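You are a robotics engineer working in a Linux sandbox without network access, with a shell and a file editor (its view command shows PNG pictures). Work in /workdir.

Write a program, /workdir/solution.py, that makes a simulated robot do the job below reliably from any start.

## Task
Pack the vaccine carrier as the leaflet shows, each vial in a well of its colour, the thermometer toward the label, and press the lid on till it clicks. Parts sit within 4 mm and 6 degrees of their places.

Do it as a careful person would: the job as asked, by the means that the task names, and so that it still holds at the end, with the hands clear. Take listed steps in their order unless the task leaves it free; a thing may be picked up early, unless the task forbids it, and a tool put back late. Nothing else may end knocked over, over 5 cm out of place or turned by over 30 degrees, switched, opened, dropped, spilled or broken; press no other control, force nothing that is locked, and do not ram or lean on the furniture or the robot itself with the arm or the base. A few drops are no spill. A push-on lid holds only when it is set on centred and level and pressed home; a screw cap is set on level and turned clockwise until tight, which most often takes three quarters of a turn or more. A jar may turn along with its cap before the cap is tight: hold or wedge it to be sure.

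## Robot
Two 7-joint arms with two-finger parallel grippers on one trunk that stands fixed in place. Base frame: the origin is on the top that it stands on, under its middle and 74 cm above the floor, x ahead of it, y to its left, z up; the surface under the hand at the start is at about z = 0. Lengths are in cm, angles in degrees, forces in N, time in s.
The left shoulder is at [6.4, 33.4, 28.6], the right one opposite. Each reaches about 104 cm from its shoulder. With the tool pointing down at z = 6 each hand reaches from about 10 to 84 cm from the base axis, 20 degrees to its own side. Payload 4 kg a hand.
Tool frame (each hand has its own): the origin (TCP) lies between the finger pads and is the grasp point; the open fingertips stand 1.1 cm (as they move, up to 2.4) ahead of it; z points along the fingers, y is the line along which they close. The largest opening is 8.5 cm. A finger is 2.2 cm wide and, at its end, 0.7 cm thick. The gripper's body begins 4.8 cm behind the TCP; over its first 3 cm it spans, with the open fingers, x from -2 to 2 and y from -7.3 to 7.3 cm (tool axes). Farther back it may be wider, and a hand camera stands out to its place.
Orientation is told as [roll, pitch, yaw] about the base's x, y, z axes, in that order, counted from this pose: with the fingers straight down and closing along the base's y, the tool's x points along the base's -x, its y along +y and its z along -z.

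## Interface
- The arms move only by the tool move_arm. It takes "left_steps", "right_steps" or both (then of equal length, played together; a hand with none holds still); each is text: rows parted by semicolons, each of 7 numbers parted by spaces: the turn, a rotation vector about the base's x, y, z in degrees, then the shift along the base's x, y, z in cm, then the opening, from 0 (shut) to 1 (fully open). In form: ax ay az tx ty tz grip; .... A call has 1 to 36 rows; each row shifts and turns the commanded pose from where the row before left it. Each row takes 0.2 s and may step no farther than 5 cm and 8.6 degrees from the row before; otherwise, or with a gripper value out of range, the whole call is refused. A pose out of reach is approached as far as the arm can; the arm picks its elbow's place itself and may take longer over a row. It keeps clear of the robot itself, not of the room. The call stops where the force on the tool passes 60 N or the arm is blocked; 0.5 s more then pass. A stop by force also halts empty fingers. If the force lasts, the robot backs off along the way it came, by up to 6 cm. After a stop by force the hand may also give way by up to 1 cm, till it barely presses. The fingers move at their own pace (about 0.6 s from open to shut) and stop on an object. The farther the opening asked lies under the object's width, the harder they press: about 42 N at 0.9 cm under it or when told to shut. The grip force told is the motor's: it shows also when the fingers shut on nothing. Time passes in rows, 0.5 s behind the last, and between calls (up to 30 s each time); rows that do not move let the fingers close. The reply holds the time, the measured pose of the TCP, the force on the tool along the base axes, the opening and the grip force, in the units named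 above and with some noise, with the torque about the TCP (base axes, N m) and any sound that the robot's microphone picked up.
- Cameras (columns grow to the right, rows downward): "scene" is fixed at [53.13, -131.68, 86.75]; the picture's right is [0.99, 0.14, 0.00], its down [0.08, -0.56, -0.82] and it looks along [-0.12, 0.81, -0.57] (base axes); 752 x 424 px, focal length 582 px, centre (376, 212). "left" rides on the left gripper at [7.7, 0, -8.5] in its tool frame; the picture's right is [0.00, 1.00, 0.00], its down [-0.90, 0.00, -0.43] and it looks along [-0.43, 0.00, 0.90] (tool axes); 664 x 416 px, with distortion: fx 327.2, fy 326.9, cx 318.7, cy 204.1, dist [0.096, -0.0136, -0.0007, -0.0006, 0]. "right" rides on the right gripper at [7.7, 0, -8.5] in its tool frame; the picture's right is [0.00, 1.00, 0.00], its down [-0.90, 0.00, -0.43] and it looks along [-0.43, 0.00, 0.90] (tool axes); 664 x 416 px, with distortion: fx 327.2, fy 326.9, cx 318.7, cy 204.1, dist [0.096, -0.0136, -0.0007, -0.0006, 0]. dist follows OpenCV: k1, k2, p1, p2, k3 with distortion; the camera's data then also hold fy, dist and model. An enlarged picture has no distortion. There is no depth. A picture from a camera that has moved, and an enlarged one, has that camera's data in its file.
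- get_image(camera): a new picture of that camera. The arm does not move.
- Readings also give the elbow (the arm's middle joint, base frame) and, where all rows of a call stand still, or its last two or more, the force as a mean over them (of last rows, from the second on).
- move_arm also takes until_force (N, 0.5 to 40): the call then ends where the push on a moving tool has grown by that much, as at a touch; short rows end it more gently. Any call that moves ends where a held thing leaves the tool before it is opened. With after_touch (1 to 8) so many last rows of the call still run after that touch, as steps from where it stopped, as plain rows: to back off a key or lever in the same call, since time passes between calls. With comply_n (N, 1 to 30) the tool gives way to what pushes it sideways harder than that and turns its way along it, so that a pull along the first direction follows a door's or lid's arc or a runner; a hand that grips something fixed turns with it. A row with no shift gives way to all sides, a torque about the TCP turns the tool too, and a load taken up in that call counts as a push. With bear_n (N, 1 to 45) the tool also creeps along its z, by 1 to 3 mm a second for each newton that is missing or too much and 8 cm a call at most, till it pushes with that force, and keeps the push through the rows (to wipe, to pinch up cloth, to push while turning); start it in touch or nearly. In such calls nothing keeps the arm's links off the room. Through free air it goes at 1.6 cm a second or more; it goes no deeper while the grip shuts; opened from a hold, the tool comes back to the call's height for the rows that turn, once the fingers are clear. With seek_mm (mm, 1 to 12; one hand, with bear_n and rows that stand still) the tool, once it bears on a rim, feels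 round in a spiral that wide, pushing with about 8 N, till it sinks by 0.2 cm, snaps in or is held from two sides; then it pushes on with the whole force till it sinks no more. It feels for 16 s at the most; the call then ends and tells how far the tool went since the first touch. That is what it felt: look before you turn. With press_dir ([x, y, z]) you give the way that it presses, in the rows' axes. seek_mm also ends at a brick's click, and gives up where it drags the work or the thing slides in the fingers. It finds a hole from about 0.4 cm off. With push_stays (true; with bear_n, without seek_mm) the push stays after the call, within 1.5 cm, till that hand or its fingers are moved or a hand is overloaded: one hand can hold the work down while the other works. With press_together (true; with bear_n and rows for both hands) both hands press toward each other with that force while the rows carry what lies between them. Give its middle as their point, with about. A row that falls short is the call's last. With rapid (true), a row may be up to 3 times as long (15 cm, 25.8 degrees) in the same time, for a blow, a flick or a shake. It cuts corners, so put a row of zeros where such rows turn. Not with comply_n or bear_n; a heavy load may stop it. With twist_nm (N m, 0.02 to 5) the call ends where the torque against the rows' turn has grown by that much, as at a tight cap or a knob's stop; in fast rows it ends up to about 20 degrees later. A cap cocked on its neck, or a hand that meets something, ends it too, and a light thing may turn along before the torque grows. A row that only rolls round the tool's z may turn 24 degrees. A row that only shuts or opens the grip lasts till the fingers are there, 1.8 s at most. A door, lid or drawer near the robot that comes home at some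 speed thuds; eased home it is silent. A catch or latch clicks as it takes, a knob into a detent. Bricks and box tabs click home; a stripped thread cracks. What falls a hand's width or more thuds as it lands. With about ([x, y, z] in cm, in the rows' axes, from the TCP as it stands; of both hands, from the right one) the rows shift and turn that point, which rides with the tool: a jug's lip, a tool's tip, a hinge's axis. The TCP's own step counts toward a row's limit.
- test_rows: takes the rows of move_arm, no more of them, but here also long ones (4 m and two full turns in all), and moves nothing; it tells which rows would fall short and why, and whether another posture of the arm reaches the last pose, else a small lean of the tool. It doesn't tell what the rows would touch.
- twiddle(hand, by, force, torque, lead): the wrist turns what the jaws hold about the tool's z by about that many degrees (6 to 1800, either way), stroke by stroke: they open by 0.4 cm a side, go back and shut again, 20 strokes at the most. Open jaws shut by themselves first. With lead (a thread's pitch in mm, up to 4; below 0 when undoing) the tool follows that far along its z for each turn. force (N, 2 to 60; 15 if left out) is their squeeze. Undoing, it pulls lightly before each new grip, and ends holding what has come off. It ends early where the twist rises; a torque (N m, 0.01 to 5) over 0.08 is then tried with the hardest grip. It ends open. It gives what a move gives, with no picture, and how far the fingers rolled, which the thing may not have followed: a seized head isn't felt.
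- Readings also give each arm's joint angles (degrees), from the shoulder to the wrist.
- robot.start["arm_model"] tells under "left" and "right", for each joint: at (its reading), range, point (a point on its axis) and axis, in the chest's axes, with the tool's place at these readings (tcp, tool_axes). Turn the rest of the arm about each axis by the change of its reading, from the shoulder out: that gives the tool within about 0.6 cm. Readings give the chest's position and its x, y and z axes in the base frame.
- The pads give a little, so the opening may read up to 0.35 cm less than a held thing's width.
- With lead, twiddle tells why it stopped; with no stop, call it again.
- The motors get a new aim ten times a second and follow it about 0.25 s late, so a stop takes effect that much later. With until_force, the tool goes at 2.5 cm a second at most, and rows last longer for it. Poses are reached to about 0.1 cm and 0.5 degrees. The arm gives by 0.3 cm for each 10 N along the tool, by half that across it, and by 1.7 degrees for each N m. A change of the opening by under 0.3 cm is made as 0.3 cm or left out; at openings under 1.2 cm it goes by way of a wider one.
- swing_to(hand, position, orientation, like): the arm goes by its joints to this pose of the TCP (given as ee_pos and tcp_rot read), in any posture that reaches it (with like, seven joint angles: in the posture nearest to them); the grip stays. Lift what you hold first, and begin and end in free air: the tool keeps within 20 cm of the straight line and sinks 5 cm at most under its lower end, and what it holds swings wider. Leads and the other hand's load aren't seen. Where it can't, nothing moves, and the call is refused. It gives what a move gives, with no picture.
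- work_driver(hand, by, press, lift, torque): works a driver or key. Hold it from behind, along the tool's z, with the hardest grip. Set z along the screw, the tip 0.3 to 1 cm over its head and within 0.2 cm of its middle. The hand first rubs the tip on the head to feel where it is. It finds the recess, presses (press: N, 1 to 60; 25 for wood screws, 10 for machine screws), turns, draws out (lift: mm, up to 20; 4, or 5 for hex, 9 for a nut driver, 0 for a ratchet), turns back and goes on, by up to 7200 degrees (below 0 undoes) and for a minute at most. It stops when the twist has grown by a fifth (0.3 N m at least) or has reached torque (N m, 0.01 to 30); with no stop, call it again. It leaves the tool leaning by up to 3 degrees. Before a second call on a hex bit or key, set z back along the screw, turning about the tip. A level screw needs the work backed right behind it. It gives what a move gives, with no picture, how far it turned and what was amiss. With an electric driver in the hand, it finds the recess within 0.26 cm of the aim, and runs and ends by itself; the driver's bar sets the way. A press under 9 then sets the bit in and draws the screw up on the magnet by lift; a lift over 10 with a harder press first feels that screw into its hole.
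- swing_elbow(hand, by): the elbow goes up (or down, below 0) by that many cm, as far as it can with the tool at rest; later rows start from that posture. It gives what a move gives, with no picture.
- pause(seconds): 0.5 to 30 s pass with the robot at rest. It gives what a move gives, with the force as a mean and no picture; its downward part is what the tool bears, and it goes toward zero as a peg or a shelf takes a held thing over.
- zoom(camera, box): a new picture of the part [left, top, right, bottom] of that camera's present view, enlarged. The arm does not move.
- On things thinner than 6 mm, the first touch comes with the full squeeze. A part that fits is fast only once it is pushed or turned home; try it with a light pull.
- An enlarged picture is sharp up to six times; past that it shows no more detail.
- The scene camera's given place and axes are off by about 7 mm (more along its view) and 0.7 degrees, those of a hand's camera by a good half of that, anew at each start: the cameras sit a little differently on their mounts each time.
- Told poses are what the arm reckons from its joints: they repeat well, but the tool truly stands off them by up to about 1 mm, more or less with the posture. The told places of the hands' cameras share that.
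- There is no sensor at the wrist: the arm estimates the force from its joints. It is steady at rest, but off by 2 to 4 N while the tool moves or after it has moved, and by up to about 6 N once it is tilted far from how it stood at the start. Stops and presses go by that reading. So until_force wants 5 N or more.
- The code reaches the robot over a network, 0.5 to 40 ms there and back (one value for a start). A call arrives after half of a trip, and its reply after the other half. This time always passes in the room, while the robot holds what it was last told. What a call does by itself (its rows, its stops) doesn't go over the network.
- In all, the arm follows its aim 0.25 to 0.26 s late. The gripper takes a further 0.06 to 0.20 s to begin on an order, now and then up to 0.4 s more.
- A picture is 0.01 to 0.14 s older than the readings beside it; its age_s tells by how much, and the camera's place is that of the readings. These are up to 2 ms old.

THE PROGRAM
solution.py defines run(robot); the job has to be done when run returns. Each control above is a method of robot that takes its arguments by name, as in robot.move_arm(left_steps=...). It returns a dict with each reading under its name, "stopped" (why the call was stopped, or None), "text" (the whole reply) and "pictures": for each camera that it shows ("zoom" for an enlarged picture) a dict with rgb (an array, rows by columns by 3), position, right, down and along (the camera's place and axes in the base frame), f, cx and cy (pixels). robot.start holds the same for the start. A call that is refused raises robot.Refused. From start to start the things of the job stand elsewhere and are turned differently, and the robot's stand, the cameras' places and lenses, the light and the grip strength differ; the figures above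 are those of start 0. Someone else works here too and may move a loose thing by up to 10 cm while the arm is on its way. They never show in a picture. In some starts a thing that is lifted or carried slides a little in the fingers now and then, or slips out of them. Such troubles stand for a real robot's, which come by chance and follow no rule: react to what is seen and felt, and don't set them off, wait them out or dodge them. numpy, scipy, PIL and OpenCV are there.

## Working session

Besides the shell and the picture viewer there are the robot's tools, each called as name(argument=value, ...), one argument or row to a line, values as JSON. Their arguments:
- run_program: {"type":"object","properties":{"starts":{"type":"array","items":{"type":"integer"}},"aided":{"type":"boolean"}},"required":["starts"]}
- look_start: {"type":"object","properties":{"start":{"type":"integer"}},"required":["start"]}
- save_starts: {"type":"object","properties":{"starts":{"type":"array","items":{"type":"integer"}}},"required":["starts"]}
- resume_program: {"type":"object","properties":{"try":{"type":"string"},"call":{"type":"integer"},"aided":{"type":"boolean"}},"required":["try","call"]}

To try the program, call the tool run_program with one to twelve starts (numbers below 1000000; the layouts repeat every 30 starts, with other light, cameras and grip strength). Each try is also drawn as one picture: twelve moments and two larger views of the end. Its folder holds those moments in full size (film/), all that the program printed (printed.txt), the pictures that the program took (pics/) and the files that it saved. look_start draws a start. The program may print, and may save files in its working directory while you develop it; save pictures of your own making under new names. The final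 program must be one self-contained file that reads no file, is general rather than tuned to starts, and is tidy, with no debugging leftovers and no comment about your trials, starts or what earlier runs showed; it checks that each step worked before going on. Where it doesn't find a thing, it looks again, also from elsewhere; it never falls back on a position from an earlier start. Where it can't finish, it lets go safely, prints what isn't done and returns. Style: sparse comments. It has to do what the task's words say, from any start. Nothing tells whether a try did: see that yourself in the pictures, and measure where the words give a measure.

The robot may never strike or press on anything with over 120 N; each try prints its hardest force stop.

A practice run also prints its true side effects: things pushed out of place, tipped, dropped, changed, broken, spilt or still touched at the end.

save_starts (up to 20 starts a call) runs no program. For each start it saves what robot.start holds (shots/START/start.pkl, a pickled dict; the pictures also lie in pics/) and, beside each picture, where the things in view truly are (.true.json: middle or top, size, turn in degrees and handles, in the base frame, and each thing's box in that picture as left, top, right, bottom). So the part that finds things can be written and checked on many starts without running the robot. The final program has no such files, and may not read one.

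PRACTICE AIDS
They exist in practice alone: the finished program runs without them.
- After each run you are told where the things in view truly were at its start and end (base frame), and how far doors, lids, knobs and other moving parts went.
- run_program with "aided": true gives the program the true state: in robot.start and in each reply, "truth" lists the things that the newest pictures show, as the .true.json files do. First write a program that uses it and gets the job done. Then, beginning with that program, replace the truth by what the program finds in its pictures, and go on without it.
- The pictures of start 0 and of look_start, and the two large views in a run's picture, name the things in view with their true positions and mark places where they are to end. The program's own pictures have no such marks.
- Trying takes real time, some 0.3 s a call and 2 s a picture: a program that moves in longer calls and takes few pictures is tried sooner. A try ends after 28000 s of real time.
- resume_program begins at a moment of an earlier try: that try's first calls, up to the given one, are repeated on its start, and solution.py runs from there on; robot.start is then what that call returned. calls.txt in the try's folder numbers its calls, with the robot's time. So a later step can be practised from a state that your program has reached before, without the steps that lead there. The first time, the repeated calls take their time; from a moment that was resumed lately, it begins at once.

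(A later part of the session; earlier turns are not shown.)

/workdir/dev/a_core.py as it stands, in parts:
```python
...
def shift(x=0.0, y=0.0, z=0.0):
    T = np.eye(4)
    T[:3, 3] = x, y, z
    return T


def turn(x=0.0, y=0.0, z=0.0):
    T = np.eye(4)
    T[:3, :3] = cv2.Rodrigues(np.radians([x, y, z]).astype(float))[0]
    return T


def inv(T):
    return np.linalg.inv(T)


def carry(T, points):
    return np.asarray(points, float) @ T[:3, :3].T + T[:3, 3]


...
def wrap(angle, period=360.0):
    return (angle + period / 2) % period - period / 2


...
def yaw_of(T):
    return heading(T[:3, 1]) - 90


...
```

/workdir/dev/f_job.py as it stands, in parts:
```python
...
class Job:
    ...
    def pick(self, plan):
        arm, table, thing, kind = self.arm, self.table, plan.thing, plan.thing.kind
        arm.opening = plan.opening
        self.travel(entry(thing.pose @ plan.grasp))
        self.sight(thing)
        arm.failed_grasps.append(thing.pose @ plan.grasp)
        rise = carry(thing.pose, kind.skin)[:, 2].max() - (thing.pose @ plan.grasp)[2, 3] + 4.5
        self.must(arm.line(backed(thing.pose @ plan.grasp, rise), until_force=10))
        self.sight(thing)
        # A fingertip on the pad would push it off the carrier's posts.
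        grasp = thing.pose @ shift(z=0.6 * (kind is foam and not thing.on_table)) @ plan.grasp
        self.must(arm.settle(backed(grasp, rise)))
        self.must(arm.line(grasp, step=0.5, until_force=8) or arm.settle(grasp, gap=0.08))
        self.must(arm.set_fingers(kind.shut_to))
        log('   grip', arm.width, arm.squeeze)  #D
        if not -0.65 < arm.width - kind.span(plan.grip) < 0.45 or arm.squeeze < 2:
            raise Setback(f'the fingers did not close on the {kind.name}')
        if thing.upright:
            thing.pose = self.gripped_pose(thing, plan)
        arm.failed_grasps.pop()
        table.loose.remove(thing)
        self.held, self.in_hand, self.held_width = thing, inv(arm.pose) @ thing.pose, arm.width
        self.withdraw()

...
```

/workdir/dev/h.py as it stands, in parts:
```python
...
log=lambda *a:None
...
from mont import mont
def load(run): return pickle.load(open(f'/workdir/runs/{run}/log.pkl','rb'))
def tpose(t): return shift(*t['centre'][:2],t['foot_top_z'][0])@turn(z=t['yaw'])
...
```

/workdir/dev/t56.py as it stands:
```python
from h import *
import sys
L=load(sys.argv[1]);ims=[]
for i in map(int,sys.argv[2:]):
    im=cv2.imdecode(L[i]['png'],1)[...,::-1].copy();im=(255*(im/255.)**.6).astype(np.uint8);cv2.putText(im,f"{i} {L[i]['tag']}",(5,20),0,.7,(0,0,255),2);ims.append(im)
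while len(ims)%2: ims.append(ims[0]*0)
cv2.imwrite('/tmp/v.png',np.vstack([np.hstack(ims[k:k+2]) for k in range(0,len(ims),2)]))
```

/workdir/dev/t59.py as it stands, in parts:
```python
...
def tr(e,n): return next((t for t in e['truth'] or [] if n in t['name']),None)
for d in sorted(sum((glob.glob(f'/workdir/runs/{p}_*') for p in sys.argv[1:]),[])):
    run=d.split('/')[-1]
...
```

run_program(
  starts=[111,112,123,124,125,126],
  aided=true,
)

```text
start 111: the program ran to its end; ended at 952 s after 561 calls; force stops 0; side effects: none; picture: runs/057_start111/film.png
truly, at the start (base frame, cm): ice pack middle [39.7, -36.2, 5.2], turned -7.0 degrees; ice pack middle [39.0, -42.2, 5.2], turned -7.0 degrees; ice pack middle [38.3, -48.1, 5.2], turned -7.0 degrees; ice pack middle [25.7, -46.1, 4.8], turned -64.0 degrees; vial insert middle [20.0, 3.0, 3.6], turned -95.0 degrees; vaccine vial middle [43.5, 12.7, 2.5], turned -169.0 degrees; vaccine vial middle [49.6, 9.1, 2.5], turned 177.0 degrees; diluent vial middle [56.7, 6.4, 2.5], turned -167.0 degrees; thermometer middle [35.6, 18.8, 3.4], turned -7.0 degrees; foam pad middle [25.4, -33.6, 1.7], turned -84.0 degrees; carrier lid middle [55.8, -9.4, 4.6], turned -101.0 degrees; leaflet middle [58.6, -45.5, 13.3], turned -96.0 degrees; ice pack rack middle [38.6, -45.1, 1.3], turned -97.0 degrees; vaccine carrier middle [29.5, -15.0, 4.9], turned -90.0 degrees
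truly, at the end (base frame, cm): ice pack middle [29.6, -21.8, 6.8], turned 0.0 degrees; vaccine vial middle [26.6, -12.4, 4.9], turned -3.0 degrees; vaccine vial middle [32.0, -12.2, 4.9], turned 41.0 degrees; diluent vial middle [26.7, -17.8, 4.9], turned 88.0 degrees; thermometer middle [26.3, -15.1, 5.8], turned -177.0 degrees; carrier lid middle [29.5, -15.0, 13.3], turned 90.0 degrees; vaccine carrier middle [29.5, -15.0, 4.9], turned -90.0 degrees; ice pack rack middle [38.6, -45.1, 1.3], turned -97.0 degrees
Setback: cycle.
Setback: cycle.
The carrier is packed and its lid has clicked shut.

start 112: the program ran to its end; ended at 1336 s after 706 calls; force stops 0; side effects: none; picture: runs/057_start112/film.png
truly, at the start (base frame, cm): ice pack middle [48.6, 0.5, 4.8], turned -121.0 degrees; ice pack middle [54.6, -21.3, 5.2], turned 40.0 degrees; ice pack middle [67.4, -26.6, 4.8], turned -49.0 degrees; ice pack middle [50.8, -38.3, 4.8], turned -6.0 degrees; vial insert middle [14.1, 1.6, 3.6], turned -50.0 degrees; vaccine vial middle [23.5, -25.5, 2.5], turned 100.0 degrees; vaccine vial middle [58.5, 10.9, 2.5], turned 28.0 degrees; diluent vial middle [9.7, -18.4, 2.5], turned -124.0 degrees; diluent vial middle [23.7, 7.2, 2.5], turned 35.0 degrees; thermometer middle [19.4, 12.3, 3.4], turned -4.0 degrees; foam pad middle [40.9, -29.1, 1.7], turned -102.0 degrees; carrier lid middle [37.3, 17.8, 4.6], turned 130.0 degrees; ice pack rack middle [56.5, -23.6, 1.3], turned -50.0 degrees; vaccine carrier middle [31.5, -11.0, 4.9], turned -45.0 degrees; leaflet middle [73.6, -11.6, 13.3], turned -51.0 degrees
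truly, at the end (base frame, cm): ice pack middle [36.3, -6.1, 6.8], turned -45.0 degrees; ice pack middle [36.2, -15.7, 6.8], turned 45.0 degrees; ice pack middle [26.7, -6.0, 6.8], turned 45.0 degrees; ice pack middle [26.6, -15.9, 6.8], turned -45.0 degrees; vial insert middle [31.4, -10.9, 5.6], turned -45.0 degrees; vaccine vial middle [31.4, -7.1, 4.9], turned -140.0 degrees; vaccine vial middle [27.6, -10.9, 4.9], turned -123.0 degrees; diluent vial middle [35.2, -10.9, 4.9], turned -18.0 degrees; diluent vial middle [31.4, -14.7, 4.9], turned -10.0 degrees; thermometer middle [29.2, -13.1, 5.8], turned 46.0 degrees; foam pad middle [31.5, -11.1, 11.4], turned -45.0 degrees; carrier lid middle [31.5, -11.0, 13.3], turned -45.0 degrees; vaccine carrier middle [31.5, -11.0, 4.9], turned -45.0 degrees; ice pack rack middle [56.5, -23.6, 1.3], turned -50.0 degrees
Setback: the ice pack is not where it was.
Setback: the vial insert is not where it was.
Setback: cycle.
Setback: cycle.
The carrier is packed and its lid has clicked shut.

start 123: the program ran to its end; ended at 1146 s after 628 calls; force stops 0; side effects: none; picture: runs/057_start123/film.png
truly, at the start (base frame, cm): ice pack middle [67.8, -39.0, 4.8], turned -148.0 degrees; ice pack middle [53.1, -41.0, 4.8], turned -54.0 degrees; ice pack middle [57.8, -25.3, 5.2], turned 52.0 degrees; ice pack middle [62.5, -29.0, 5.2], turned 52.0 degrees; vial insert middle [14.5, 2.6, 3.6], turned -22.0 degrees; vaccine vial middle [9.8, 11.6, 2.5], turned 162.0 degrees; vaccine vial middle [4.2, 22.2, 2.5], turned -133.0 degrees; diluent vial middle [32.7, 23.7, 2.5], turned -35.0 degrees; diluent vial middle [25.5, 20.4, 2.5], turned 32.0 degrees; thermometer middle [19.7, 11.2,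 3.4], turned 41.0 degrees; foam pad middle [23.9, -33.3, 1.7], turned 45.0 degrees; carrier lid middle [44.1, 13.3, 4.6], turned -53.0 degrees; vaccine carrier middle [31.5, -11.0, 4.9], turned -45.0 degrees; ice pack rack middle [55.4, -23.4, 1.3], turned -38.0 degrees; leaflet middle [71.5, -11.8, 13.3], turned -50.0 degrees
truly, at the end (base frame, cm): ice pack middle [36.3, -15.8, 6.8], turned -135.0 degrees; ice pack middle [26.6, -6.1, 6.8], turned -135.0 degrees; ice pack middle [36.4, -6.2, 6.8], turned 135.0 degrees; ice pack middle [26.8, -15.8, 6.8], turned -45.0 degrees; vial insert middle [31.6, -10.9, 5.6], turned -45.0 degrees; foam pad middle [31.4, -11.0, 11.4], turned -135.0 degrees; carrier lid middle [31.5, -11.0, 13.3], turned 135.0 degrees; vaccine carrier middle [31.5, -11.0, 4.9], turned -45.0 degrees; ice pack rack middle [55.6, -23.5, 1.3], turned -38.0 degrees
Setback: the ice pack slipped out of the fingers.
Setback: cycle.
Setback: cycle.
The carrier is packed and its lid has clicked shut.

start 124: the program ran to its end; ended at 1395 s after 723 calls; force stops 0; side effects: none; picture: runs/057_start124/film.png
truly, at the start (base frame, cm): ice pack middle [49.9, -23.5, 5.2], turned 43.0 degrees; ice pack middle [54.0, -27.9, 5.2], turned 43.0 degrees; ice pack middle [58.0, -32.4, 5.2], turned 43.0 degrees; ice pack middle [70.1, -45.5, 4.8], turned 61.0 degrees; vial insert middle [15.3, -6.2, 3.6], turned -18.0 degrees; vaccine vial middle [25.4, 4.0, 2.5], turned 175.0 degrees; vaccine vial middle [25.5, 17.5, 2.5], turned -64.0 degrees; diluent vial middle [17.5, 14.3, 2.5], turned -137.0 degrees; diluent vial middle [11.9, 15.9, 2.5], turned 50.0 degrees; thermometer middle [10.5, 5.3, 3.4], turned 34.0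 degrees; foam pad middle [42.0, -38.0, 1.7], turned -140.0 degrees; carrier lid middle [43.5, 8.9, 4.6], turned -44.0 degrees; vaccine carrier middle [31.5, -18.0, 4.9], turned -45.0 degrees; ice pack rack middle [56.0, -30.1, 1.3], turned -47.0 degrees
truly, at the end (base frame, cm): ice pack middle [36.4, -22.8, 6.8], turned 45.0 degrees; ice pack middle [26.7, -22.9, 6.8], turned 135.0 degrees; ice pack middle [26.7, -13.1, 6.8], turned -135.0 degrees; ice pack middle [36.3, -13.1, 6.8], turned 135.0 degrees; foam pad middle [31.3, -18.2, 11.4], turned 45.0 degrees; carrier lid middle [31.5, -18.0, 13.3], turned 135.0 degrees; vaccine carrier middle [31.5, -18.0, 4.9], turned -45.0 degrees; ice pack rack middle [56.2, -29.8, 1.3], turned -46.0 degrees
Setback: cycle.
Setback: the foam pad slipped out of the fingers.
Setback: the foam pad is not where it was.
Setback: the foam pad is not where it was.
Setback: the foam pad is not where it was.
Setback: cycle.
The carrier is packed and its lid has clicked shut.

start 125: the program ran to its end; ended at 1770 s after 983 calls; force stops 0; side effects: none; picture: runs/057_start125/film.png
truly, at the start (base frame, cm): ice pack middle [50.2, -16.2, 5.2], turned 47.0 degrees; ice pack middle [47.5, 2.0, 4.8], turned 58.0 degrees; ice pack middle [59.0, -24.4, 5.2], turned 47.0 degrees; ice pack middle [61.7, -42.8, 4.8], turned -7.0 degrees; vial insert middle [20.1, 2.9, 3.6], turned -38.0 degrees; vaccine vial middle [8.6, 10.8, 2.5], turned 79.0 degrees; vaccine vial middle [26.4, -26.0, 2.5], turned 136.0 degrees; diluent vial middle [24.7, 12.0, 2.5], turned -164.0 degrees; diluent vial middle [38.3, 2.2, 2.5], turned 162.0 degrees; thermometer middle [11.9, 6.9, 3.4], turned 9.0 degrees; foam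 pad middle [47.3, -32.6, 1.7], turned -160.0 degrees; carrier lid middle [41.9, 20.0, 4.6], turned -55.0 degrees; leaflet middle [73.6, -11.6, 13.3], turned -51.0 degrees; vaccine carrier middle [31.5, -11.0, 4.9], turned -45.0 degrees; ice pack rack middle [56.8, -22.4, 1.3], turned -43.0 degrees
truly, at the end (base frame, cm): ice pack middle [27.1, -6.8, 6.8], turned 46.0 degrees; ice pack middle [36.7, -6.5, 6.8], turned 136.0 degrees; ice pack middle [36.8, -16.2, 6.8], turned -134.0 degrees; ice pack middle [27.3, -16.5, 6.8], turned 136.0 degrees; vial insert middle [32.1, -11.6, 5.6], turned -43.0 degrees; vaccine vial middle [31.9, -7.8, 4.9], turned 27.0 degrees; vaccine vial middle [28.3, -11.7, 4.9], turned 123.0 degrees; diluent vial middle [35.9, -11.5, 4.9], turned 11.0 degrees; diluent vial middle [32.2, -15.4, 4.9], turned -167.0 degrees; thermometer middle [30.0, -13.9, 5.8], turned 47.0 degrees; foam pad middle [31.9, -11.4, 11.4], turned 136.0 degrees; carrier lid middle [32.0, -11.5, 13.3], turned 136.0 degrees; vaccine carrier middle [32.0, -11.5, 4.9], turned -44.0 degrees; ice pack rack middle [56.8, -22.4, 1.3], turned -43.0 degrees
Setback: the thermometer does not go into its place.
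Setback: the foam pad does not sit in its place.
Setback: the foam pad is not where it was.
Setback: the foam pad slipped out of the fingers.
Setback: cycle.
Setback: the foam pad slipped out of the fingers.
Setback: the foam pad does not sit in its place.
Setback: the foam pad does not sit in its place.
The carrier is packed and its lid has clicked shut.

start 126: the program ran to its end; ended at 1001 s after 570 calls; force stops 0; side effects: none; picture: runs/057_start126/film.png
truly, at the start (base frame, cm): ice pack middle [48.5, -17.6, 5.2], turned 45.0 degrees; ice pack middle [65.2, -45.9, 4.8], turned -20.0 degrees; ice pack middle [56.9, -26.1, 5.2], turned 45.0 degrees; ice pack middle [48.5, -42.3, 4.8], turned -87.0 degrees; vial insert middle [11.6, -17.1, 3.6], turned 118.0 degrees; vaccine vial middle [34.4, 27.7, 2.5], turned 92.0 degrees; vaccine vial middle [23.1, 6.9, 2.5], turned -25.0 degrees; diluent vial middle [17.9, 8.5, 2.5], turned 78.0 degrees; diluent vial middle [25.5, 11.6, 2.5], turned -60.0 degrees; thermometer middle [15.2, 17.6, 3.4], turned 20.0 degrees; foam pad middle [26.8, -31.3, 1.7], turned -129.0 degrees; carrier lid middle [44.3, 14.9, 4.6], turned -50.0 degrees; vaccine carrier middle [31.5, -11.0, 4.9], turned -45.0 degrees; ice pack rack middle [54.8, -23.9, 1.3], turned -45.0 degrees; leaflet middle [71.6, -10.5, 13.3], turned -49.0 degrees
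truly, at the end (base frame, cm): ice pack middle [36.3, -15.7, 6.8], turned 44.0 degrees; ice pack middle [26.7, -15.8, 6.8], turned 135.0 degrees; ice pack middle [36.3, -6.1, 6.8], turned -45.0 degrees; ice pack middle [26.6, -6.1, 6.8], turned -135.0 degrees; vial insert middle [31.6, -10.8, 5.6], turned -44.0 degrees; vaccine vial middle [27.8, -10.9, 4.9], turned 154.0 degrees; diluent vial middle [35.4, -10.8, 4.9], turned -88.0 degrees; foam pad middle [31.6, -11.2, 11.4], turned 135.0 degrees; carrier lid middle [31.5, -11.0, 13.3], turned -45.0 degrees; vaccine carrier middle [31.5, -11.0, 4.9], turned -45.0 degrees; ice pack rack middle [54.8, -23.9, 1.3], turned -45.0 degrees
Setback: cycle.
Setback: cycle.
The carrier is packed and its lid has clicked shut.
```

```bash
cd /workdir/runs; for s in 111 112 123 124 125 126; do echo "#### $s"; awk '/== plan foam/{f=1} /== plan lid/{f=0} f' 057_start$s/log.txt | grep -E "TRUTH|in hand|SETBACK|tipped|audit|plan|dropped|gripped |found" | cut -c1-170 | awk '{print}' > /tmp/$s.txt; grep -E "TRUTH|in hand" /tmp/$s.txt; done
```

```text
#### 111
   in hand [-0.14, 0.0, 0.03] [0.0, 0.08, -0.05] 0.89 [198.0] w 1.31 e[-0.09,-0.1,0.01,0.0]
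TRUTH [-0.0, 0.2, 0.0] 0
   in hand [-0.1, 0.04, -0.11] [0.0, 0.22, 0.02] 0.88 [229.0] w 1.36 e[-0.1,0.05,-0.03,-0.0]
TRUTH [-0.2, 0.0, 0.0] 0
   in hand [0.0, 0.1, -0.4] [0.01, -0.03, 0.02] 0.73 [220.0] w 1.31 e[-0.04,0.07,-0.09,-0.1]
TRUTH [-0.2, 0.0, 0.0] 0
#### 112
   in hand [0.0, -0.0, 0.03] [-0.0, -0.4, 0.0] 0.73 [214.0] w 1.36 e[0.09,0.02,0.06,-0.3]
TRUTH [-0.14, 0.0, 0.0] 0
   in hand [0.02, -0.06, -0.3] [-0.01, -0.07, 0.01] 0.67 [213.0] w 1.36 e[0.04,0.04,-0.25,0.1]
TRUTH [-0.07, -0.21, 0.0] 0
   in hand [0.01, -0.06, -0.15] [-0.01, -0.03, -0.02] 0.64 [216.0] w 1.36 e[0.02,-0.03,-0.19,-0.0]
TRUTH [0.07, -0.07, 0.0] 0
#### 123
   in hand [0.01, 0.03, -0.14] [0.0, 0.07, -0.07] 0.67 [228.0] w 1.37 e[-0.11,-0.18,-0.24,-0.3]
TRUTH [-0.0, -0.28, 0.0] 0
   in hand [-0.02, -0.05, -0.54] [-0.01, -0.02, 0.14] 0.83 [215.0] w 1.41 e[-0.04,0.03,-0.39,0.0]
TRUTH [0.21, 0.07, 0.0] 0
   in hand [-0.02, -0.09, -0.46] [-0.01, 0.02, -0.02] 0.85 [214.0] w 1.41 e[-0.0,0.06,-0.47,-0.1]
TRUTH [0.07, 0.07, 0.0] 0
#### 124
   in hand [0.01, -0.05, -0.93] [-0.01, 0.11, 0.03] 0.69 [220.0] w 1.37 e[-0.0,-0.07,-0.25,-0.1]
TRUTH [-0.07, -0.07, 0.0] 0
TRUTH [33.16, 0.23, -8.3] 17
TRUTH [30.05, -1.05, -8.3] 17
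TRUTH [30.05, -1.05, -8.3] 17
TRUTH [30.05, -1.05, -8.3] 17
   in hand [-0.17, 0.08, -0.28] [0.01, -3.66, -0.51] 0.93 [218.0] w 1.37 e[0.04,-0.0,-0.14,0.5]
TRUTH [-0.21, -0.07, 0.0] 0
   in hand [0.0, -0.08, -0.12] [-0.01, -0.67, 0.04] 0.86 [217.0] w 1.33 e[0.01,-0.04,0.01,0.2]
TRUTH [0.0, -0.28, 0.0] 0
#### 125
   in hand [0.03, -0.1, 0.25] [-0.01, -0.02, 0.22] 0.76 [217.0] w 1.32 e[-0.16,-0.36,0.14,0.6]
TRUTH [-0.49, -0.5, 0.0] 5
TRUTH [-0.49, -0.5, 0.0] 5
   in hand [-0.01, 0.1, -0.1] [0.02, -4.58, 0.18] 0.94 [215.0] w 1.32 e[0.36,0.24,-0.04,0.7]
TRUTH [-0.14, -0.28, 0.0] 0
   in hand [0.0, 0.05, 0.04] [0.01, -0.59, 0.02] 0.93 [223.0] w 1.36 e[-0.0,-0.12,0.06,0.4]
TRUTH [-0.28, 0.0, 0.0] 0
TRUTH [26.94, -12.27, -9.7] 0
   in hand [0.01, -0.0, -0.06] [-0.0, -0.1, 0.04] 0.7 [217.0] w 1.32 e[-0.15,-0.3,-0.05,0.6]
TRUTH [-0.49, -0.5, 0.0] 4
   in hand [-0.05, -0.06, 0.05] [-0.01, -0.07, 0.16] 0.81 [216.0] w 1.32 e[-0.21,-0.42,0.06,0.6]
TRUTH [-0.71, -0.0, -0.1] 7
   in hand [-0.22, 0.0, 0.09] [0.01, -10.23, 0.15] 0.93 [213.0] w 1.32 e[-0.0,-0.1,-0.04,0.4]
TRUTH [-0.14, 0.0, 0.0] 0
#### 126
   in hand [0.0, 0.05, 0.08] [0.01, 0.02, 0.12] 0.77 [226.0] w 1.35 e[-0.01,-0.12,0.06,0.4]
TRUTH [0.07, -0.07, 0.0] 0
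   in hand [-0.0, 0.04, -0.01] [0.0, -0.26, 0.02] 0.77 [219.0] w 1.32 e[-0.1,0.06,0.02,-0.1]
TRUTH [-0.14, 0.0, 0.0] 0
   in hand [0.0, -0.04, -0.07] [-0.01, -0.43, 0.02] 0.89 [217.0] w 1.32 e[-0.04,-0.02,-0.12,0.2]
TRUTH [-0.21, 0.07, 0.0] 0
```

```bash
cd /workdir/runs; grep -E "calibrated" 057_start125/log.txt; awk '/== plan therm/{f=1} /== plan foam/{f=0} f' 057_start125/log.txt | grep -vE "^  #" | cut -c1-170 | head -60; head -30 /tmp/125.txt
```

```text
calibrated right [31.38, -11.0, -0.0] 0.75 [0.34, 0.12, -0.27] [0.36, -0.36, -0.68]
calibrated left [31.46, -10.96, 0.0] 0.68 [0.31, 0.05, -1.09] [-0.43, 0.16, 0.02]
== plan thermometer [11.6, 6.83, -0.4] right 5.36 0 lean -12 0.0 tilt 0.0 
   sight 0.21 1.36 0.91 [35.0] e[-0.09,-0.07,-0.4,0.3]
   sight 0.62 1.52 0.77 [66.0] e[-0.69,-0.22,-0.4,-1.2]
   grip 1.2 40.1
   gripped [0.37, -0.15, -0.08] 0.83 [76.0] e[-0.35,0.12,-0.4,-8.6]
   in hand [-0.11, 0.03, 0.49] [0.01, 0.92, -0.04] 0.75 [77.0] w 1.2 e[-0.29,-0.13,0.1,-8.1]
   carrier [0.04, -0.05] 0.28 0.59 [343.0]
   wells [0.04, 0.05] -1.34 0.56 [100.0]
   lower 6 1.91 [0.05, 0.01] [-0.9, 0.0, 2.0] w 1.2
   lower 9 1.92 [0.02, 0.03] [-1.1, -0.2, 1.7] w 1.2
   in hand [-0.17, 0.02, 0.14] [-0.02, -0.13, 0.03] 0.77 [77.0] w 1.2 e[-0.2,-0.01,0.21,-7.5]
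   carrier [0.02, -0.02] -0.02 0.63 [347.0]
   wells [-0.01, -0.0] -0.34 0.55 [98.0]
   lower 6 2.03 [0.06, 0.07] [-0.4, 0.0, 0.9] w 1.2
   lower 9 2.0 [-0.0, -0.01] [-0.7, -0.1, 0.5] w 1.2
   in hand [-0.01, 0.0, -0.0] [-0.02, -0.14, 0.03] 0.78 [77.0] w 1.2 e[-0.16,0.03,0.17,-7.6]
   carrier [0.0, 0.01] 0.09 0.64 [355.0]
   wells [0.0, 0.01] -0.02 0.58 [96.0]
   lower 6 2.0 [0.06, -0.01] [1.0, -1.3, -0.1] w 1.2
   lower 9 2.01 [-0.04, 0.06] [0.5, -1.3, 0.2] w 1.2
   in hand [0.03, 0.0, 0.08] [0.08, 0.68, 0.05] 0.78 [77.0] w 1.2 e[-0.18,0.04,0.28,-7.4]
   carrier [-0.01, -0.0] 0.05 0.63 [348.0]
   wells [0.0, -0.0] -0.12 0.51 [99.0]
   lower 6 2.09 [0.01, 0.06] [-0.6, -0.9, 0.7] w 1.2
   lower 9 2.09 [0.04, -0.01] [0.1, 0.0, 1.2] w 1.2
   in hand [0.0, -0.0, -0.1] [-0.01, -0.51, 0.04] 0.81 [77.0] w 1.2 e[-0.11,0.0,0.2,-7.4]
   carrier [0.01, 0.02] 0.01 0.63 [344.0]
   wells [0.0, 0.01] -0.07 0.6 [90.0]
   lower 6 2.0 [0.05, -0.01] [-1.5, -0.9, -0.1] w 1.2
   lower 9 2.01 [0.08, 0.01] [-1.3, -1.7, 0.4] w 1.2
   in hand [0.01, 0.0, 0.05] [-0.0, 0.4, 0.03] 0.83 [76.0] w 1.2 e[-0.09,-0.02,0.27,-7.4]
   carrier [-0.02, -0.02] 0.07 0.61 [337.0]
   wells [-0.04, 0.01] 0.01 0.55 [95.0]
   lower 6 2.04 [-0.1, -0.01] [-0.6, -2.3, -0.2] w 1.2
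   lower 9 2.06 [0.02, -0.04] [-1.0, -2.0, -0.1] w 1.2
SETBACK the thermometer does not go into its place 
   aside [31.54, -36.52, 0.0] 0.0 False
   lower 6 0.28 [-0.04, -0.04] [1.0, -2.5, 1.0] w 1.2
   way 1 1.37 [1.4]
   carrier [-0.09, 0.17] -0.07 0.7 [371.0, 77.0, 0.0, 31.0, 208.0, 183.0, 394.0]
   carrier [0.08, -0.09] 0.1 0.73 [510.0]
   found lid [32.78, 21.57, 5.0] 0.0 0.73 2
   found foam pad [47.46, -32.5, 1.6] 0.0 0.79 7
   found thermometer [31.57, -36.79, 3.3] 0.0 0.75 3
stock [('lid', 32.8, 21.6, 5.0, 0), ('foam', 47.5, -32.5, 1.6, 0), ('ther', 31.6, -36.8, 3.3, 0)] 1 1
-- snapshot 407
== plan thermometer [31.57, -36.79, -0.1] right 5.29 0 lean -12 0.0 tilt 0.0 
   sight 0.24 1.04 0.97 [35.0] e[-0.1,0.08,-0.1,0.2]
   sight 0.34 0.51 0.94 [66.0] e[-0.43,0.07,-0.1,0.7]
   grip 1.2 40.1
   gripped [0.2, 0.02, -0.04] 0.86 [51.0] e[-0.23,0.03,-0.1,0.2]
   in hand [-0.09, 0.01, 0.32] [-0.06, 0.96, -0.0] 0.94 [53.0] w 1.2 e[-0.08,-0.15,0.23,-0.5]
   carrier [0.02, -0.08] -0.07 0.61 [349.0]
   wells [0.0, 0.02] 0.55 0.5 [102.0]
   lower 6 0.26 [0.01, 0.01] [0.4, 0.1, 1.0] w 1.2
   carrier [-0.11, 0.01] 0.02 0.68 [470.0]
   audit thermometer [1.0] TRUE e[-0.12,-0.02,0.0,-0.9]
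-- snapshot 436
== plan foam pad [47.46, -32.5, -0.05] right 6.35 0 lean 15 0.0 tilt 0.0 
   gripped [-0.07, 0.1, -0.02] 0.66 [218.0] e[0.1,0.2,-0.1,0.4]
   in hand [0.03, -0.1, 0.25] [-0.01, -0.02, 0.22] 0.76 [217.0] w 1.32 e[-0.16,-0.36,0.14,0.6]
   audit foam pad [-0.31, -0.38, 0.15] [-0.0, 0.0, -0.0] 0.73 [18.0, 13.0, 15.0, 12.0, 11.0] TRUE e[0.58,0.0,-0.05,0.4]
   tipped? 4.83 0.68 e[-0.14,-0.02,0.12,0.3]
TRUTH [-0.49, -0.5, 0.0] 5
SETBACK the foam pad does not sit in its place 
   audit foam pad [-0.29, -0.38, 0.04] [-0.0, 0.0, 0.0] 0.73 [17.0, 11.0, 14.0, 12.0, 14.0] TRUE e[0.59,-0.01,-0.05,0.4]
   tipped? 5.2 0.68 e[-0.09,-0.03,0.06,0.5]
   found lid [32.76, 21.78, 4.43] 0.0 0.71 4
   found lid [32.74, 21.88, 4.31] 0.0 0.65 6
== plan foam pad [30.56, -11.04, 9.82] right 6.35 0 lean 15 0.0 tilt 5.2 
TRUTH [-0.49, -0.5, 0.0] 5
SETBACK the foam pad is not where it was 
   audit foam pad [-0.33, -0.36, 0.12] [-0.0, 0.0, -0.0] 0.71 [18.0, 12.0, 14.0, 11.0, 11.0] TRUE e[0.54,0.02,-0.05,0.5]
   tipped? 5.02 0.66 e[-0.17,-0.0,0.12,0.8]
   found lid [32.6, 21.86, 4.5] 0.0 0.76 5
   found lid [32.71, 21.71, 4.47] 0.0 0.65 8
== plan foam pad [30.49, -11.02, 9.87] right 6.35 0 lean 15 0.0 tilt 5.02 
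   in hand [-0.01, 0.1, -0.1] [0.02, -4.58, 0.18] 0.94 [215.0] w 1.32 e[0.36,0.24,-0.04,0.7]
   audit foam pad [-0.03, -0.29, 0.08] [0.0, 0.0, -0.0] 0.78 [22.0, 11.0, 13.0, 12.0, 15.0] TRUE e[0.19,0.11,-0.05,0.5]
   tipped? 2.47 0.49 e[-0.18,-0.07,0.3,0.2]
TRUTH [-0.14, -0.28, 0.0] 0
== plan foam pad [31.16, -11.17, 9.78] right 6.35 0 lean 15 0.0 tilt 0.0 
   gripped [-0.03, -0.04, -0.01] 0.5 [219.0] e[0.04,-0.09,0.03,0.6]
   dropped at [42.35, -38.11, 23.95] 1.16 0.0
SETBACK the foam pad slipped out of the fingers 
   audit foam pad [0.11, 0.15, -1.39] [-0.0, -0.0, -0.0] 0.24 [2.0, 7.0, 5.0, 5.0, 3.0] TRUE e[-10.94,27.89,9.65,-28.6]
   found lid [32.82, 21.72, 4.73] 0.0 0.59 4
   found foam pad [42.38, -38.87, 1.69] 0.0 0.73 8
```

```bash
cd /workdir/runs; awk '/== plan foam/{f=1} /== plan lid/{f=0} f' 057_start125/log.txt | head -24 | cut -c1-150; cd ../dev; cat > t62.py <<'E'
from h import *
import sys,re
run=sys.argv[1];L=load(run)
def tr(e,n): return next((t for t in e['truth'] or [] if n in t['name']),None)
for i,e in enumerate(L):
    f=tr(e,'foam');c=tr(e,'vaccine carrier')
    if e['tag'] in('align','gripped_pose') and f and np.linalg.norm(np.subtract(f['centre'],e['pose'][:3,3]))<4:
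        F=shift(*e['pose'][:3,3])@turn(z=yaw_of(e['pose']))
        print(i,e['tag'],'yaw',round(yaw_of(e['pose'])),'true in hand',carry(inv(F),f['centre']).round(2),f.get('tilt',0),f['size'],'carrier',c and c['centre'])
E
python3 t62.py 057_start125
```

```text
== plan foam pad [47.46, -32.5, -0.05] right 6.35 0 lean 15 0.0 tilt 0.0 
  #86 sight cpu 106.44 call 441 [16.0, 16.0, 6.0]
   sight 0.24 0.18 0.5 [183.0] e[-0.04,-0.04,-0.1,0.5]
  #87 sight cpu 106.58 call 443 [17.0, 32.0, 8.0]
   sight 0.19 0.12 0.62 [247.0] e[-0.19,0.07,-0.1,0.4]
   grip 1.32 12.5
  #88 gripped_pose cpu 106.79 call 450 [19.0, 37.0, 9.0]
   gripped [-0.07, 0.1, -0.02] 0.66 [218.0] e[0.1,0.2,-0.1,0.4]
  #89 align cpu 107.03 call 457 [-13.0, 20.0, -55.0]
   in hand [0.03, -0.1, 0.25] [-0.01, -0.02, 0.22] 0.76 [217.0] w 1.32 e[-0.16,-0.36,0.14,0.6]
   carrier [0.11, 0.09] 0.1 0.9 [222.0]
   lower 6 0.41 [-0.1, -0.02] [-1.8, -2.5, 1.0] w 1.32
  #90 views_from cpu 107.56 call 466 [-25.0, 25.0, -57.0]
  #91 views_from cpu 107.64 call 469 [-7.0, -3.0, -24.0]
  #92 views_from cpu 107.71 call 471 [4.0, 24.0, -39.0]
  #93 views_from cpu 107.78 call 473 [16.0, 29.0, -62.0]
  #94 views_from cpu 107.84 call 475 [-20.0, 31.0, -115.0]
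   carrier [-0.04, -0.02] -0.1 0.75 [342.0, 215.0, 233.0, 239.0, 225.0]
   audit foam pad [-0.31, -0.38, 0.15] [-0.0, 0.0, -0.0] 0.73 [18.0, 13.0, 15.0, 12.0, 11.0] TRUE e[0.58,0.0,-0.05,0.4]
   tipped? 4.83 0.68 e[-0.14,-0.02,0.12,0.3]
TRUTH [-0.49, -0.5, 0.0] 5
SETBACK the foam pad does not sit in its place 
  #95 work cpu 110.15 call 476 [-20.0, 31.0, -115.0]
  #96 views_from cpu 110.24 call 480 [5.0, -5.0, -16.0]
88 gripped_pose yaw -250 true in hand [-0.57  0.31 -2.78] 0 [10.2, 10.2, 3.4] carrier [31.5, -11.0, 4.9]
89 align yaw -45 true in hand [-0.53  0.43 -2.77] 0 [10.2, 10.2, 3.4] carrier [31.5, -11.0, 4.9]
132 align yaw -44 true in hand [-0.47 -0.33 -3.46] 3 [10.2, 10.2, 3.4] carrier [31.5, -11.0, 4.9]
140 gripped_pose yaw -46 true in hand [-0.52  0.05 -3.35] 0 [10.2, 10.2, 3.4] carrier [31.5, -11.0, 4.9]
156 gripped_pose yaw -105 true in hand [-0.68  0.07 -2.81] 0 [10.2, 10.2, 3.4] carrier [31.5, -11.0, 4.9]
157 align yaw -44 true in hand [-0.65  0.1  -2.84] 0 [10.2, 10.2, 3.4] carrier [31.5, -11.0, 4.9]
165 gripped_pose yaw -225 true in hand [-0.47 -0.09 -3.38] 0 [10.2, 10.2, 3.4] carrier [31.5, -11.0, 4.9]
181 gripped_pose yaw 46 true in hand [-0.55 -0.06 -2.78] 0 [10.2, 10.2, 3.4] carrier [31.5, -11.0, 4.9]
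197 gripped_pose yaw 55 true in hand [-0.55  0.31 -2.75] 0 [10.2, 10.2, 3.4] carrier [31.5, -11.0, 4.9]
198 align yaw -45 true in hand [-0.54  0.37 -2.78] 1 [10.2, 10.2, 3.4] carrier [31.5, -11.0, 4.9]
219 gripped_pose yaw -226 true in hand [-0.53  0.37 -3.39] 3 [10.2, 10.2, 3.4] carrier [31.5, -11.0, 4.9]
220 align yaw -45 true in hand [-0.57  0.46 -3.36] 0 [10.2, 10.2, 3.4] carrier [31.5, -11.0, 4.9]
245 align yaw -45 true in hand [-0.4   0.14 -3.41] 8 [10.2, 10.2, 3.4] carrier [32.0, -11.5, 4.9]
```

```bash
cd /workdir/dev; python3 t56.py 057_start125 89 157 132 220
```

```text
(no output)
```

View /tmp/v.png

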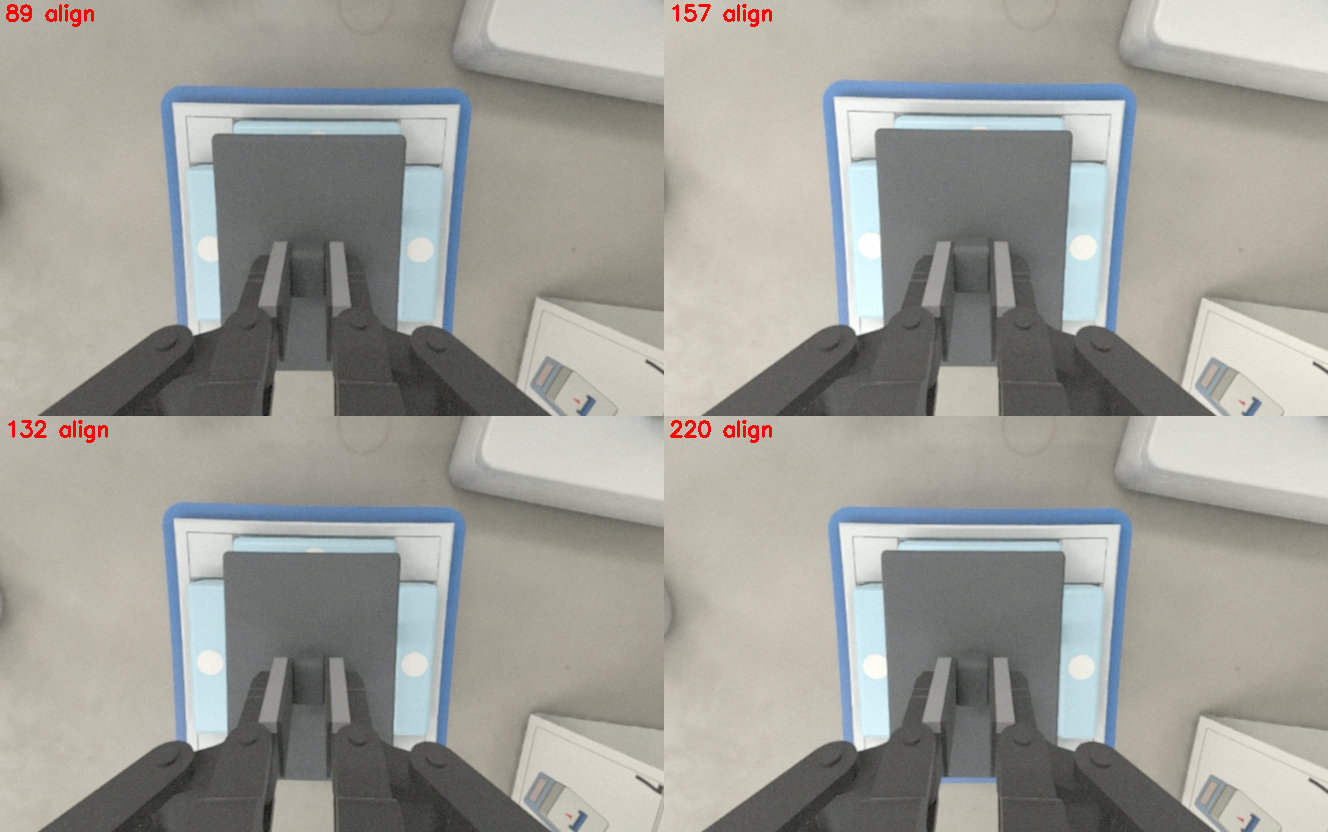

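```bash
cd /workdir/dev; cat > t62.py <<'E'
from h import *
import sys,re,glob
def tr(e,n): return next((t for t in e['truth'] or [] if n in t['name']),None)
for d in sorted(sum((glob.glob(f'/workdir/runs/{p}_*') for p in sys.argv[1:]),[])):
  run=d.split('/')[-1]
  if not os.path.exists(d+'/log.pkl'): continue
  L=load(run)
  for i,e in enumerate(L):
    f=tr(e,'foam')
    if e['tag']=='gripped_pose' and f and np.linalg.norm(np.subtract(f['centre'],e['pose'][:3,3]))<4:
        F=shift(*e['pose'][:3,3])@turn(z=yaw_of(e['pose']));b=tr(L[i-1],'foam')
        n=L[i+1];g=tr(n,'foam');s=''
        if n['tag']=='align' and g:
            G=shift(*n['pose'][:3,3])@turn(z=yaw_of(n['pose']));s=f"align {carry(inv(G),g['centre']).round(2)} t{g.get('tilt',0)}"
            h,c=tr(L[i+2],'foam'),tr(L[i+2],'vaccine carrier')
            if h and c: s+=f" end {carry(turn(z=-yaw_of(G)),np.subtract(h['centre'],c['centre']))[:2].round(2)}"
        print(run[:3],run[9:],i,'w',e['width'],'before',carry(inv(F),b['centre']).round(2)[:2],round(wrap(b['yaw']-yaw_of(F),90),1),'grip',carry(inv(F),f['centre']).round(2),f.get('tilt',0),s)
E
python3 t62.py 057 046 048 049 047
```

```text
046 30 91 w 1.55 before [0.89 0.02] -0.1 grip [ 0.89  0.02 -2.88] 0 align [ 0.89 -0.02 -2.84] t0 end [0.01 0.28]
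046 32 76 w 1.48 before [-0.36  0.02] -0.8 grip [-0.36  0.02 -2.81] 0 align [-0.35 -0.04 -2.79] t0 end [-0.14  0.  ]
046 32 98 w 1.48 before [-0.54 -0.08] -0.2 grip [-0.47 -0.01 -3.08] 0 align [-0.54 -0.01 -3.12] t0 end [0.   0.14]
046 34 77 w 1.48 before [-0.63  0.09] 0.0 grip [-0.7   0.16 -2.74] 0 align [-0.59  0.2  -2.8 ] t0 end [-0.64 -0.07]
046 36 70 w 1.4 before [-0.36 -0.13] -0.4 grip [-0.34  0.01 -2.82] 0 align [-0.37 -0.04 -2.82] t0 end [-0.07  0.21]
046 36 92 w 1.45 before [-0.21  0.16] -0.0 grip [-0.21  0.01 -2.93] 0 align [-0.46  0.02 -2.9 ] t1 end [-0.07 -0.07]
046 39 70 w 1.44 before [-0.28 -0.02] 0.2 grip [-0.28 -0.02 -2.86] 0 align [-0.25  0.01 -3.33] t0 end [ 0.07 -0.07]
046 41 65 w 1.44 before [-0.44  0.16] 0.3 grip [-0.46  0.07 -2.73] 0 align [-0.46 -0.08 -2.74] t0 end [-0.35 -0.07]
046 42 65 w 1.53 before [-0.53 -0.06] 0.1 grip [-0.53 -0.06 -2.7 ] 0 align [-0.54 -0.03 -2.66] t0 end [ 0.   -0.14]
046 48 65 w 1.44 before [0.33 0.1 ] -0.4 grip [ 0.35 -0.   -2.84] 0 align [ 0.29 -0.06 -2.74] t0 end [-0.1 -0. ]
046 50 85 w 1.45 before [-0.32  0.02] 0.3 grip [-0.32  0.02 -2.78] 0 align [-0.44  0.   -2.76] t0 end [-0.21 -0.06]
046 50 107 w 1.45 before [-0.59 -0.07] 0.4 grip [-0.59  0.07 -3.19] 0 align [-0.4  -0.03 -3.19] t4 end [ 0.35 -0.07]
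046 50 129 w 1.45 before [-0.4  -0.05] -0.2 grip [-0.47  0.02 -2.86] 0 align [-0.34 -0.09 -2.83] t1 end [0.   0.14]
046 52 81 w 1.36 before [-0.35  0.08] -0.3 grip [-0.33 -0.02 -2.73] 0 align [-0.31  0.04 -2.76] t0 end [0. 0.]
046 53 65 w 1.44 before [-0.31  0.01] -0.8 grip [-0.31  0.01 -2.73] 0 align [-0.35  0.01 -3.02] t1 end [-0.07  0.21]
047 35 102 w 1.43 before [-0.52  0.15] -0.3 grip [-0.46  0.02 -3.07] 0 align [-0.51  0.   -3.67] t1 end [0.07 0.07]
057 111 65 w 1.31 before [ 0.67 -0.2 ] 0.9 grip [ 0.59  0.01 -2.86] 0 align [ 0.68 -0.04 -2.78] t0 end [-0.   0.2]
057 111 74 w 1.36 before [-0.49 -0.  ] 0.3 grip [-0.49 -0.   -3.38] 0 
057 111 90 w 1.31 before [-0.54 -0.16] -0.1 grip [-0.54 -0.06 -2.88] 0 align [-0.6  -0.04 -2.91] t0 end [-0.2  0. ]
057 111 99 w 1.31 before [-0.55 -0.02] -0.2 grip [-0.45 -0.02 -3.4 ] 0 
057 111 115 w 1.31 before [-0.33 -0.11] -1.8 grip [-0.33 -0.01 -3.12] 0 align [-0.39  0.04 -3.09] t0 end [-0.2  0. ]
057 112 113 w 1.48 before [-0.53 -0.11] -0.3 grip [-0.45  0.01 -2.78] 1 align [-0.44 -0.03 -2.83] t1 end [-0.14 -0.  ]
057 112 122 w 1.44 before [-0.49 -0.01] 0.3 grip [-0.49 -0.01 -3.35] 0 
057 112 138 w 1.4 before [-0.47 -0.06] 0.3 grip [-0.4   0.01 -2.88] 0 align [-0.36 -0.01 -2.85] t0 end [-0.07 -0.21]
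057 112 147 w 1.4 before [-0.36  0.05] 2.2 grip [-0.36  0.05 -3.35] 0 
057 112 163 w 1.4 before [-0.47 -0.07] 0.4 grip [-0.54 -0.   -2.8 ] 0 align [-0.44  0.07 -2.77] t0 end [ 0.07 -0.07]
057 123 87 w 1.41 before [-0.27 -0.08] 0.0 grip [-0.34 -0.01 -2.9 ] 1 align [-0.54  0.01 -2.77] t0 end [ 0.   -0.28]
057 123 96 w 1.48 before [-0.36  0.05] -0.5 grip [-0.36  0.05 -3.33] 0 
057 123 112 w 1.48 before [-0.46 -0.07] -0.5 grip [-0.48  0.03 -2.83] 0 align [-0.5  -0.01 -2.91] t0 end [0.21 0.07]
057 123 121 w 1.48 before [-0.44 -0.07] -2.0 grip [-0.51  0.   -3.31] 0 
057 123 137 w 1.52 before [-0.51  0.11] 0.6 grip [-0.44  0.04 -2.88] 1 align [-0.47  0.02 -2.82] t1 end [0.07 0.07]
057 124 65 w 1.48 before [-0.44  0.  ] 0.3 grip [-0.5  -0.08 -2.89] 0 align [-0.47  0.08 -3.55] t0 end [-0.07 -0.07]
057 124 74 w 1.48 before [-0.56  0.11] 2.8 grip [-0.48  0.05 -3.35] 0 
057 124 164 w 1.37 before [-0.45  0.02] -0.5 grip [-0.52  0.09 -3.33] 0 
057 124 180 w 1.37 before [-0.47 -0.03] 0.2 grip [-0.47 -0.03 -2.94] 0 align [-0.47  0.04 -2.95] t0 end [-0.   -0.28]
057 125 88 w 1.32 before [-0.61 -0.1 ] -0.2 grip [-0.57  0.31 -2.78] 0 align [-0.53  0.43 -2.77] t0 end [-0.5  -0.49]
057 125 140 w 1.32 before [-0.52  0.05] 1.2 grip [-0.52  0.05 -3.35] 0 
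057 125 156 w 1.36 before [-0.68  0.07] -0.9 grip [-0.68  0.07 -2.81] 0 align [-0.65  0.1  -2.84] t0 end [-0.28  0.  ]
057 125 165 w 1.32 before [-0.47 -0.09] -0.5 grip [-0.47 -0.09 -3.38] 0 
057 125 181 w 1.4 before [-0.55 -0.06] -0.3 grip [-0.55 -0.06 -2.78] 0 
057 125 197 w 1.32 before [-0.49 -0.13] -0.4 grip [-0.55  0.31 -2.75] 0 align [-0.54  0.37 -2.78] t1 end [-0.5  -0.49]
057 125 219 w 1.32 before [-0.39  0.09] 0.7 grip [-0.53  0.37 -3.39] 3 align [-0.57  0.46 -3.36] t0 end [-0.71  0.  ]
057 126 70 w 1.35 before [-0.36 -0.08] -0.7 grip [-0.36 -0.08 -2.87] 0 align [-0.52 -0.04 -2.81] t0 end [ 0.07 -0.07]
057 126 79 w 1.35 before [-0.48  0.05] 0.5 grip [-0.55 -0.02 -3.25] 0 
057 126 95 w 1.4 before [-0.41  0.  ] -0.2 grip [-0.51 -0.02 -2.89] 0 align [-0.52 -0.01 -2.84] t0 end [-0.14  0.  ]
057 126 104 w 1.4 before [-0.47  0.05] 2.9 grip [-0.54 -0.03 -3.32] 0 
057 126 120 w 1.35 before [-0.39  0.03] 0.6 grip [-0.39  0.03 -2.84] 0 align [-0.36  0.01 -2.78] t0 end [-0.21  0.07]
```

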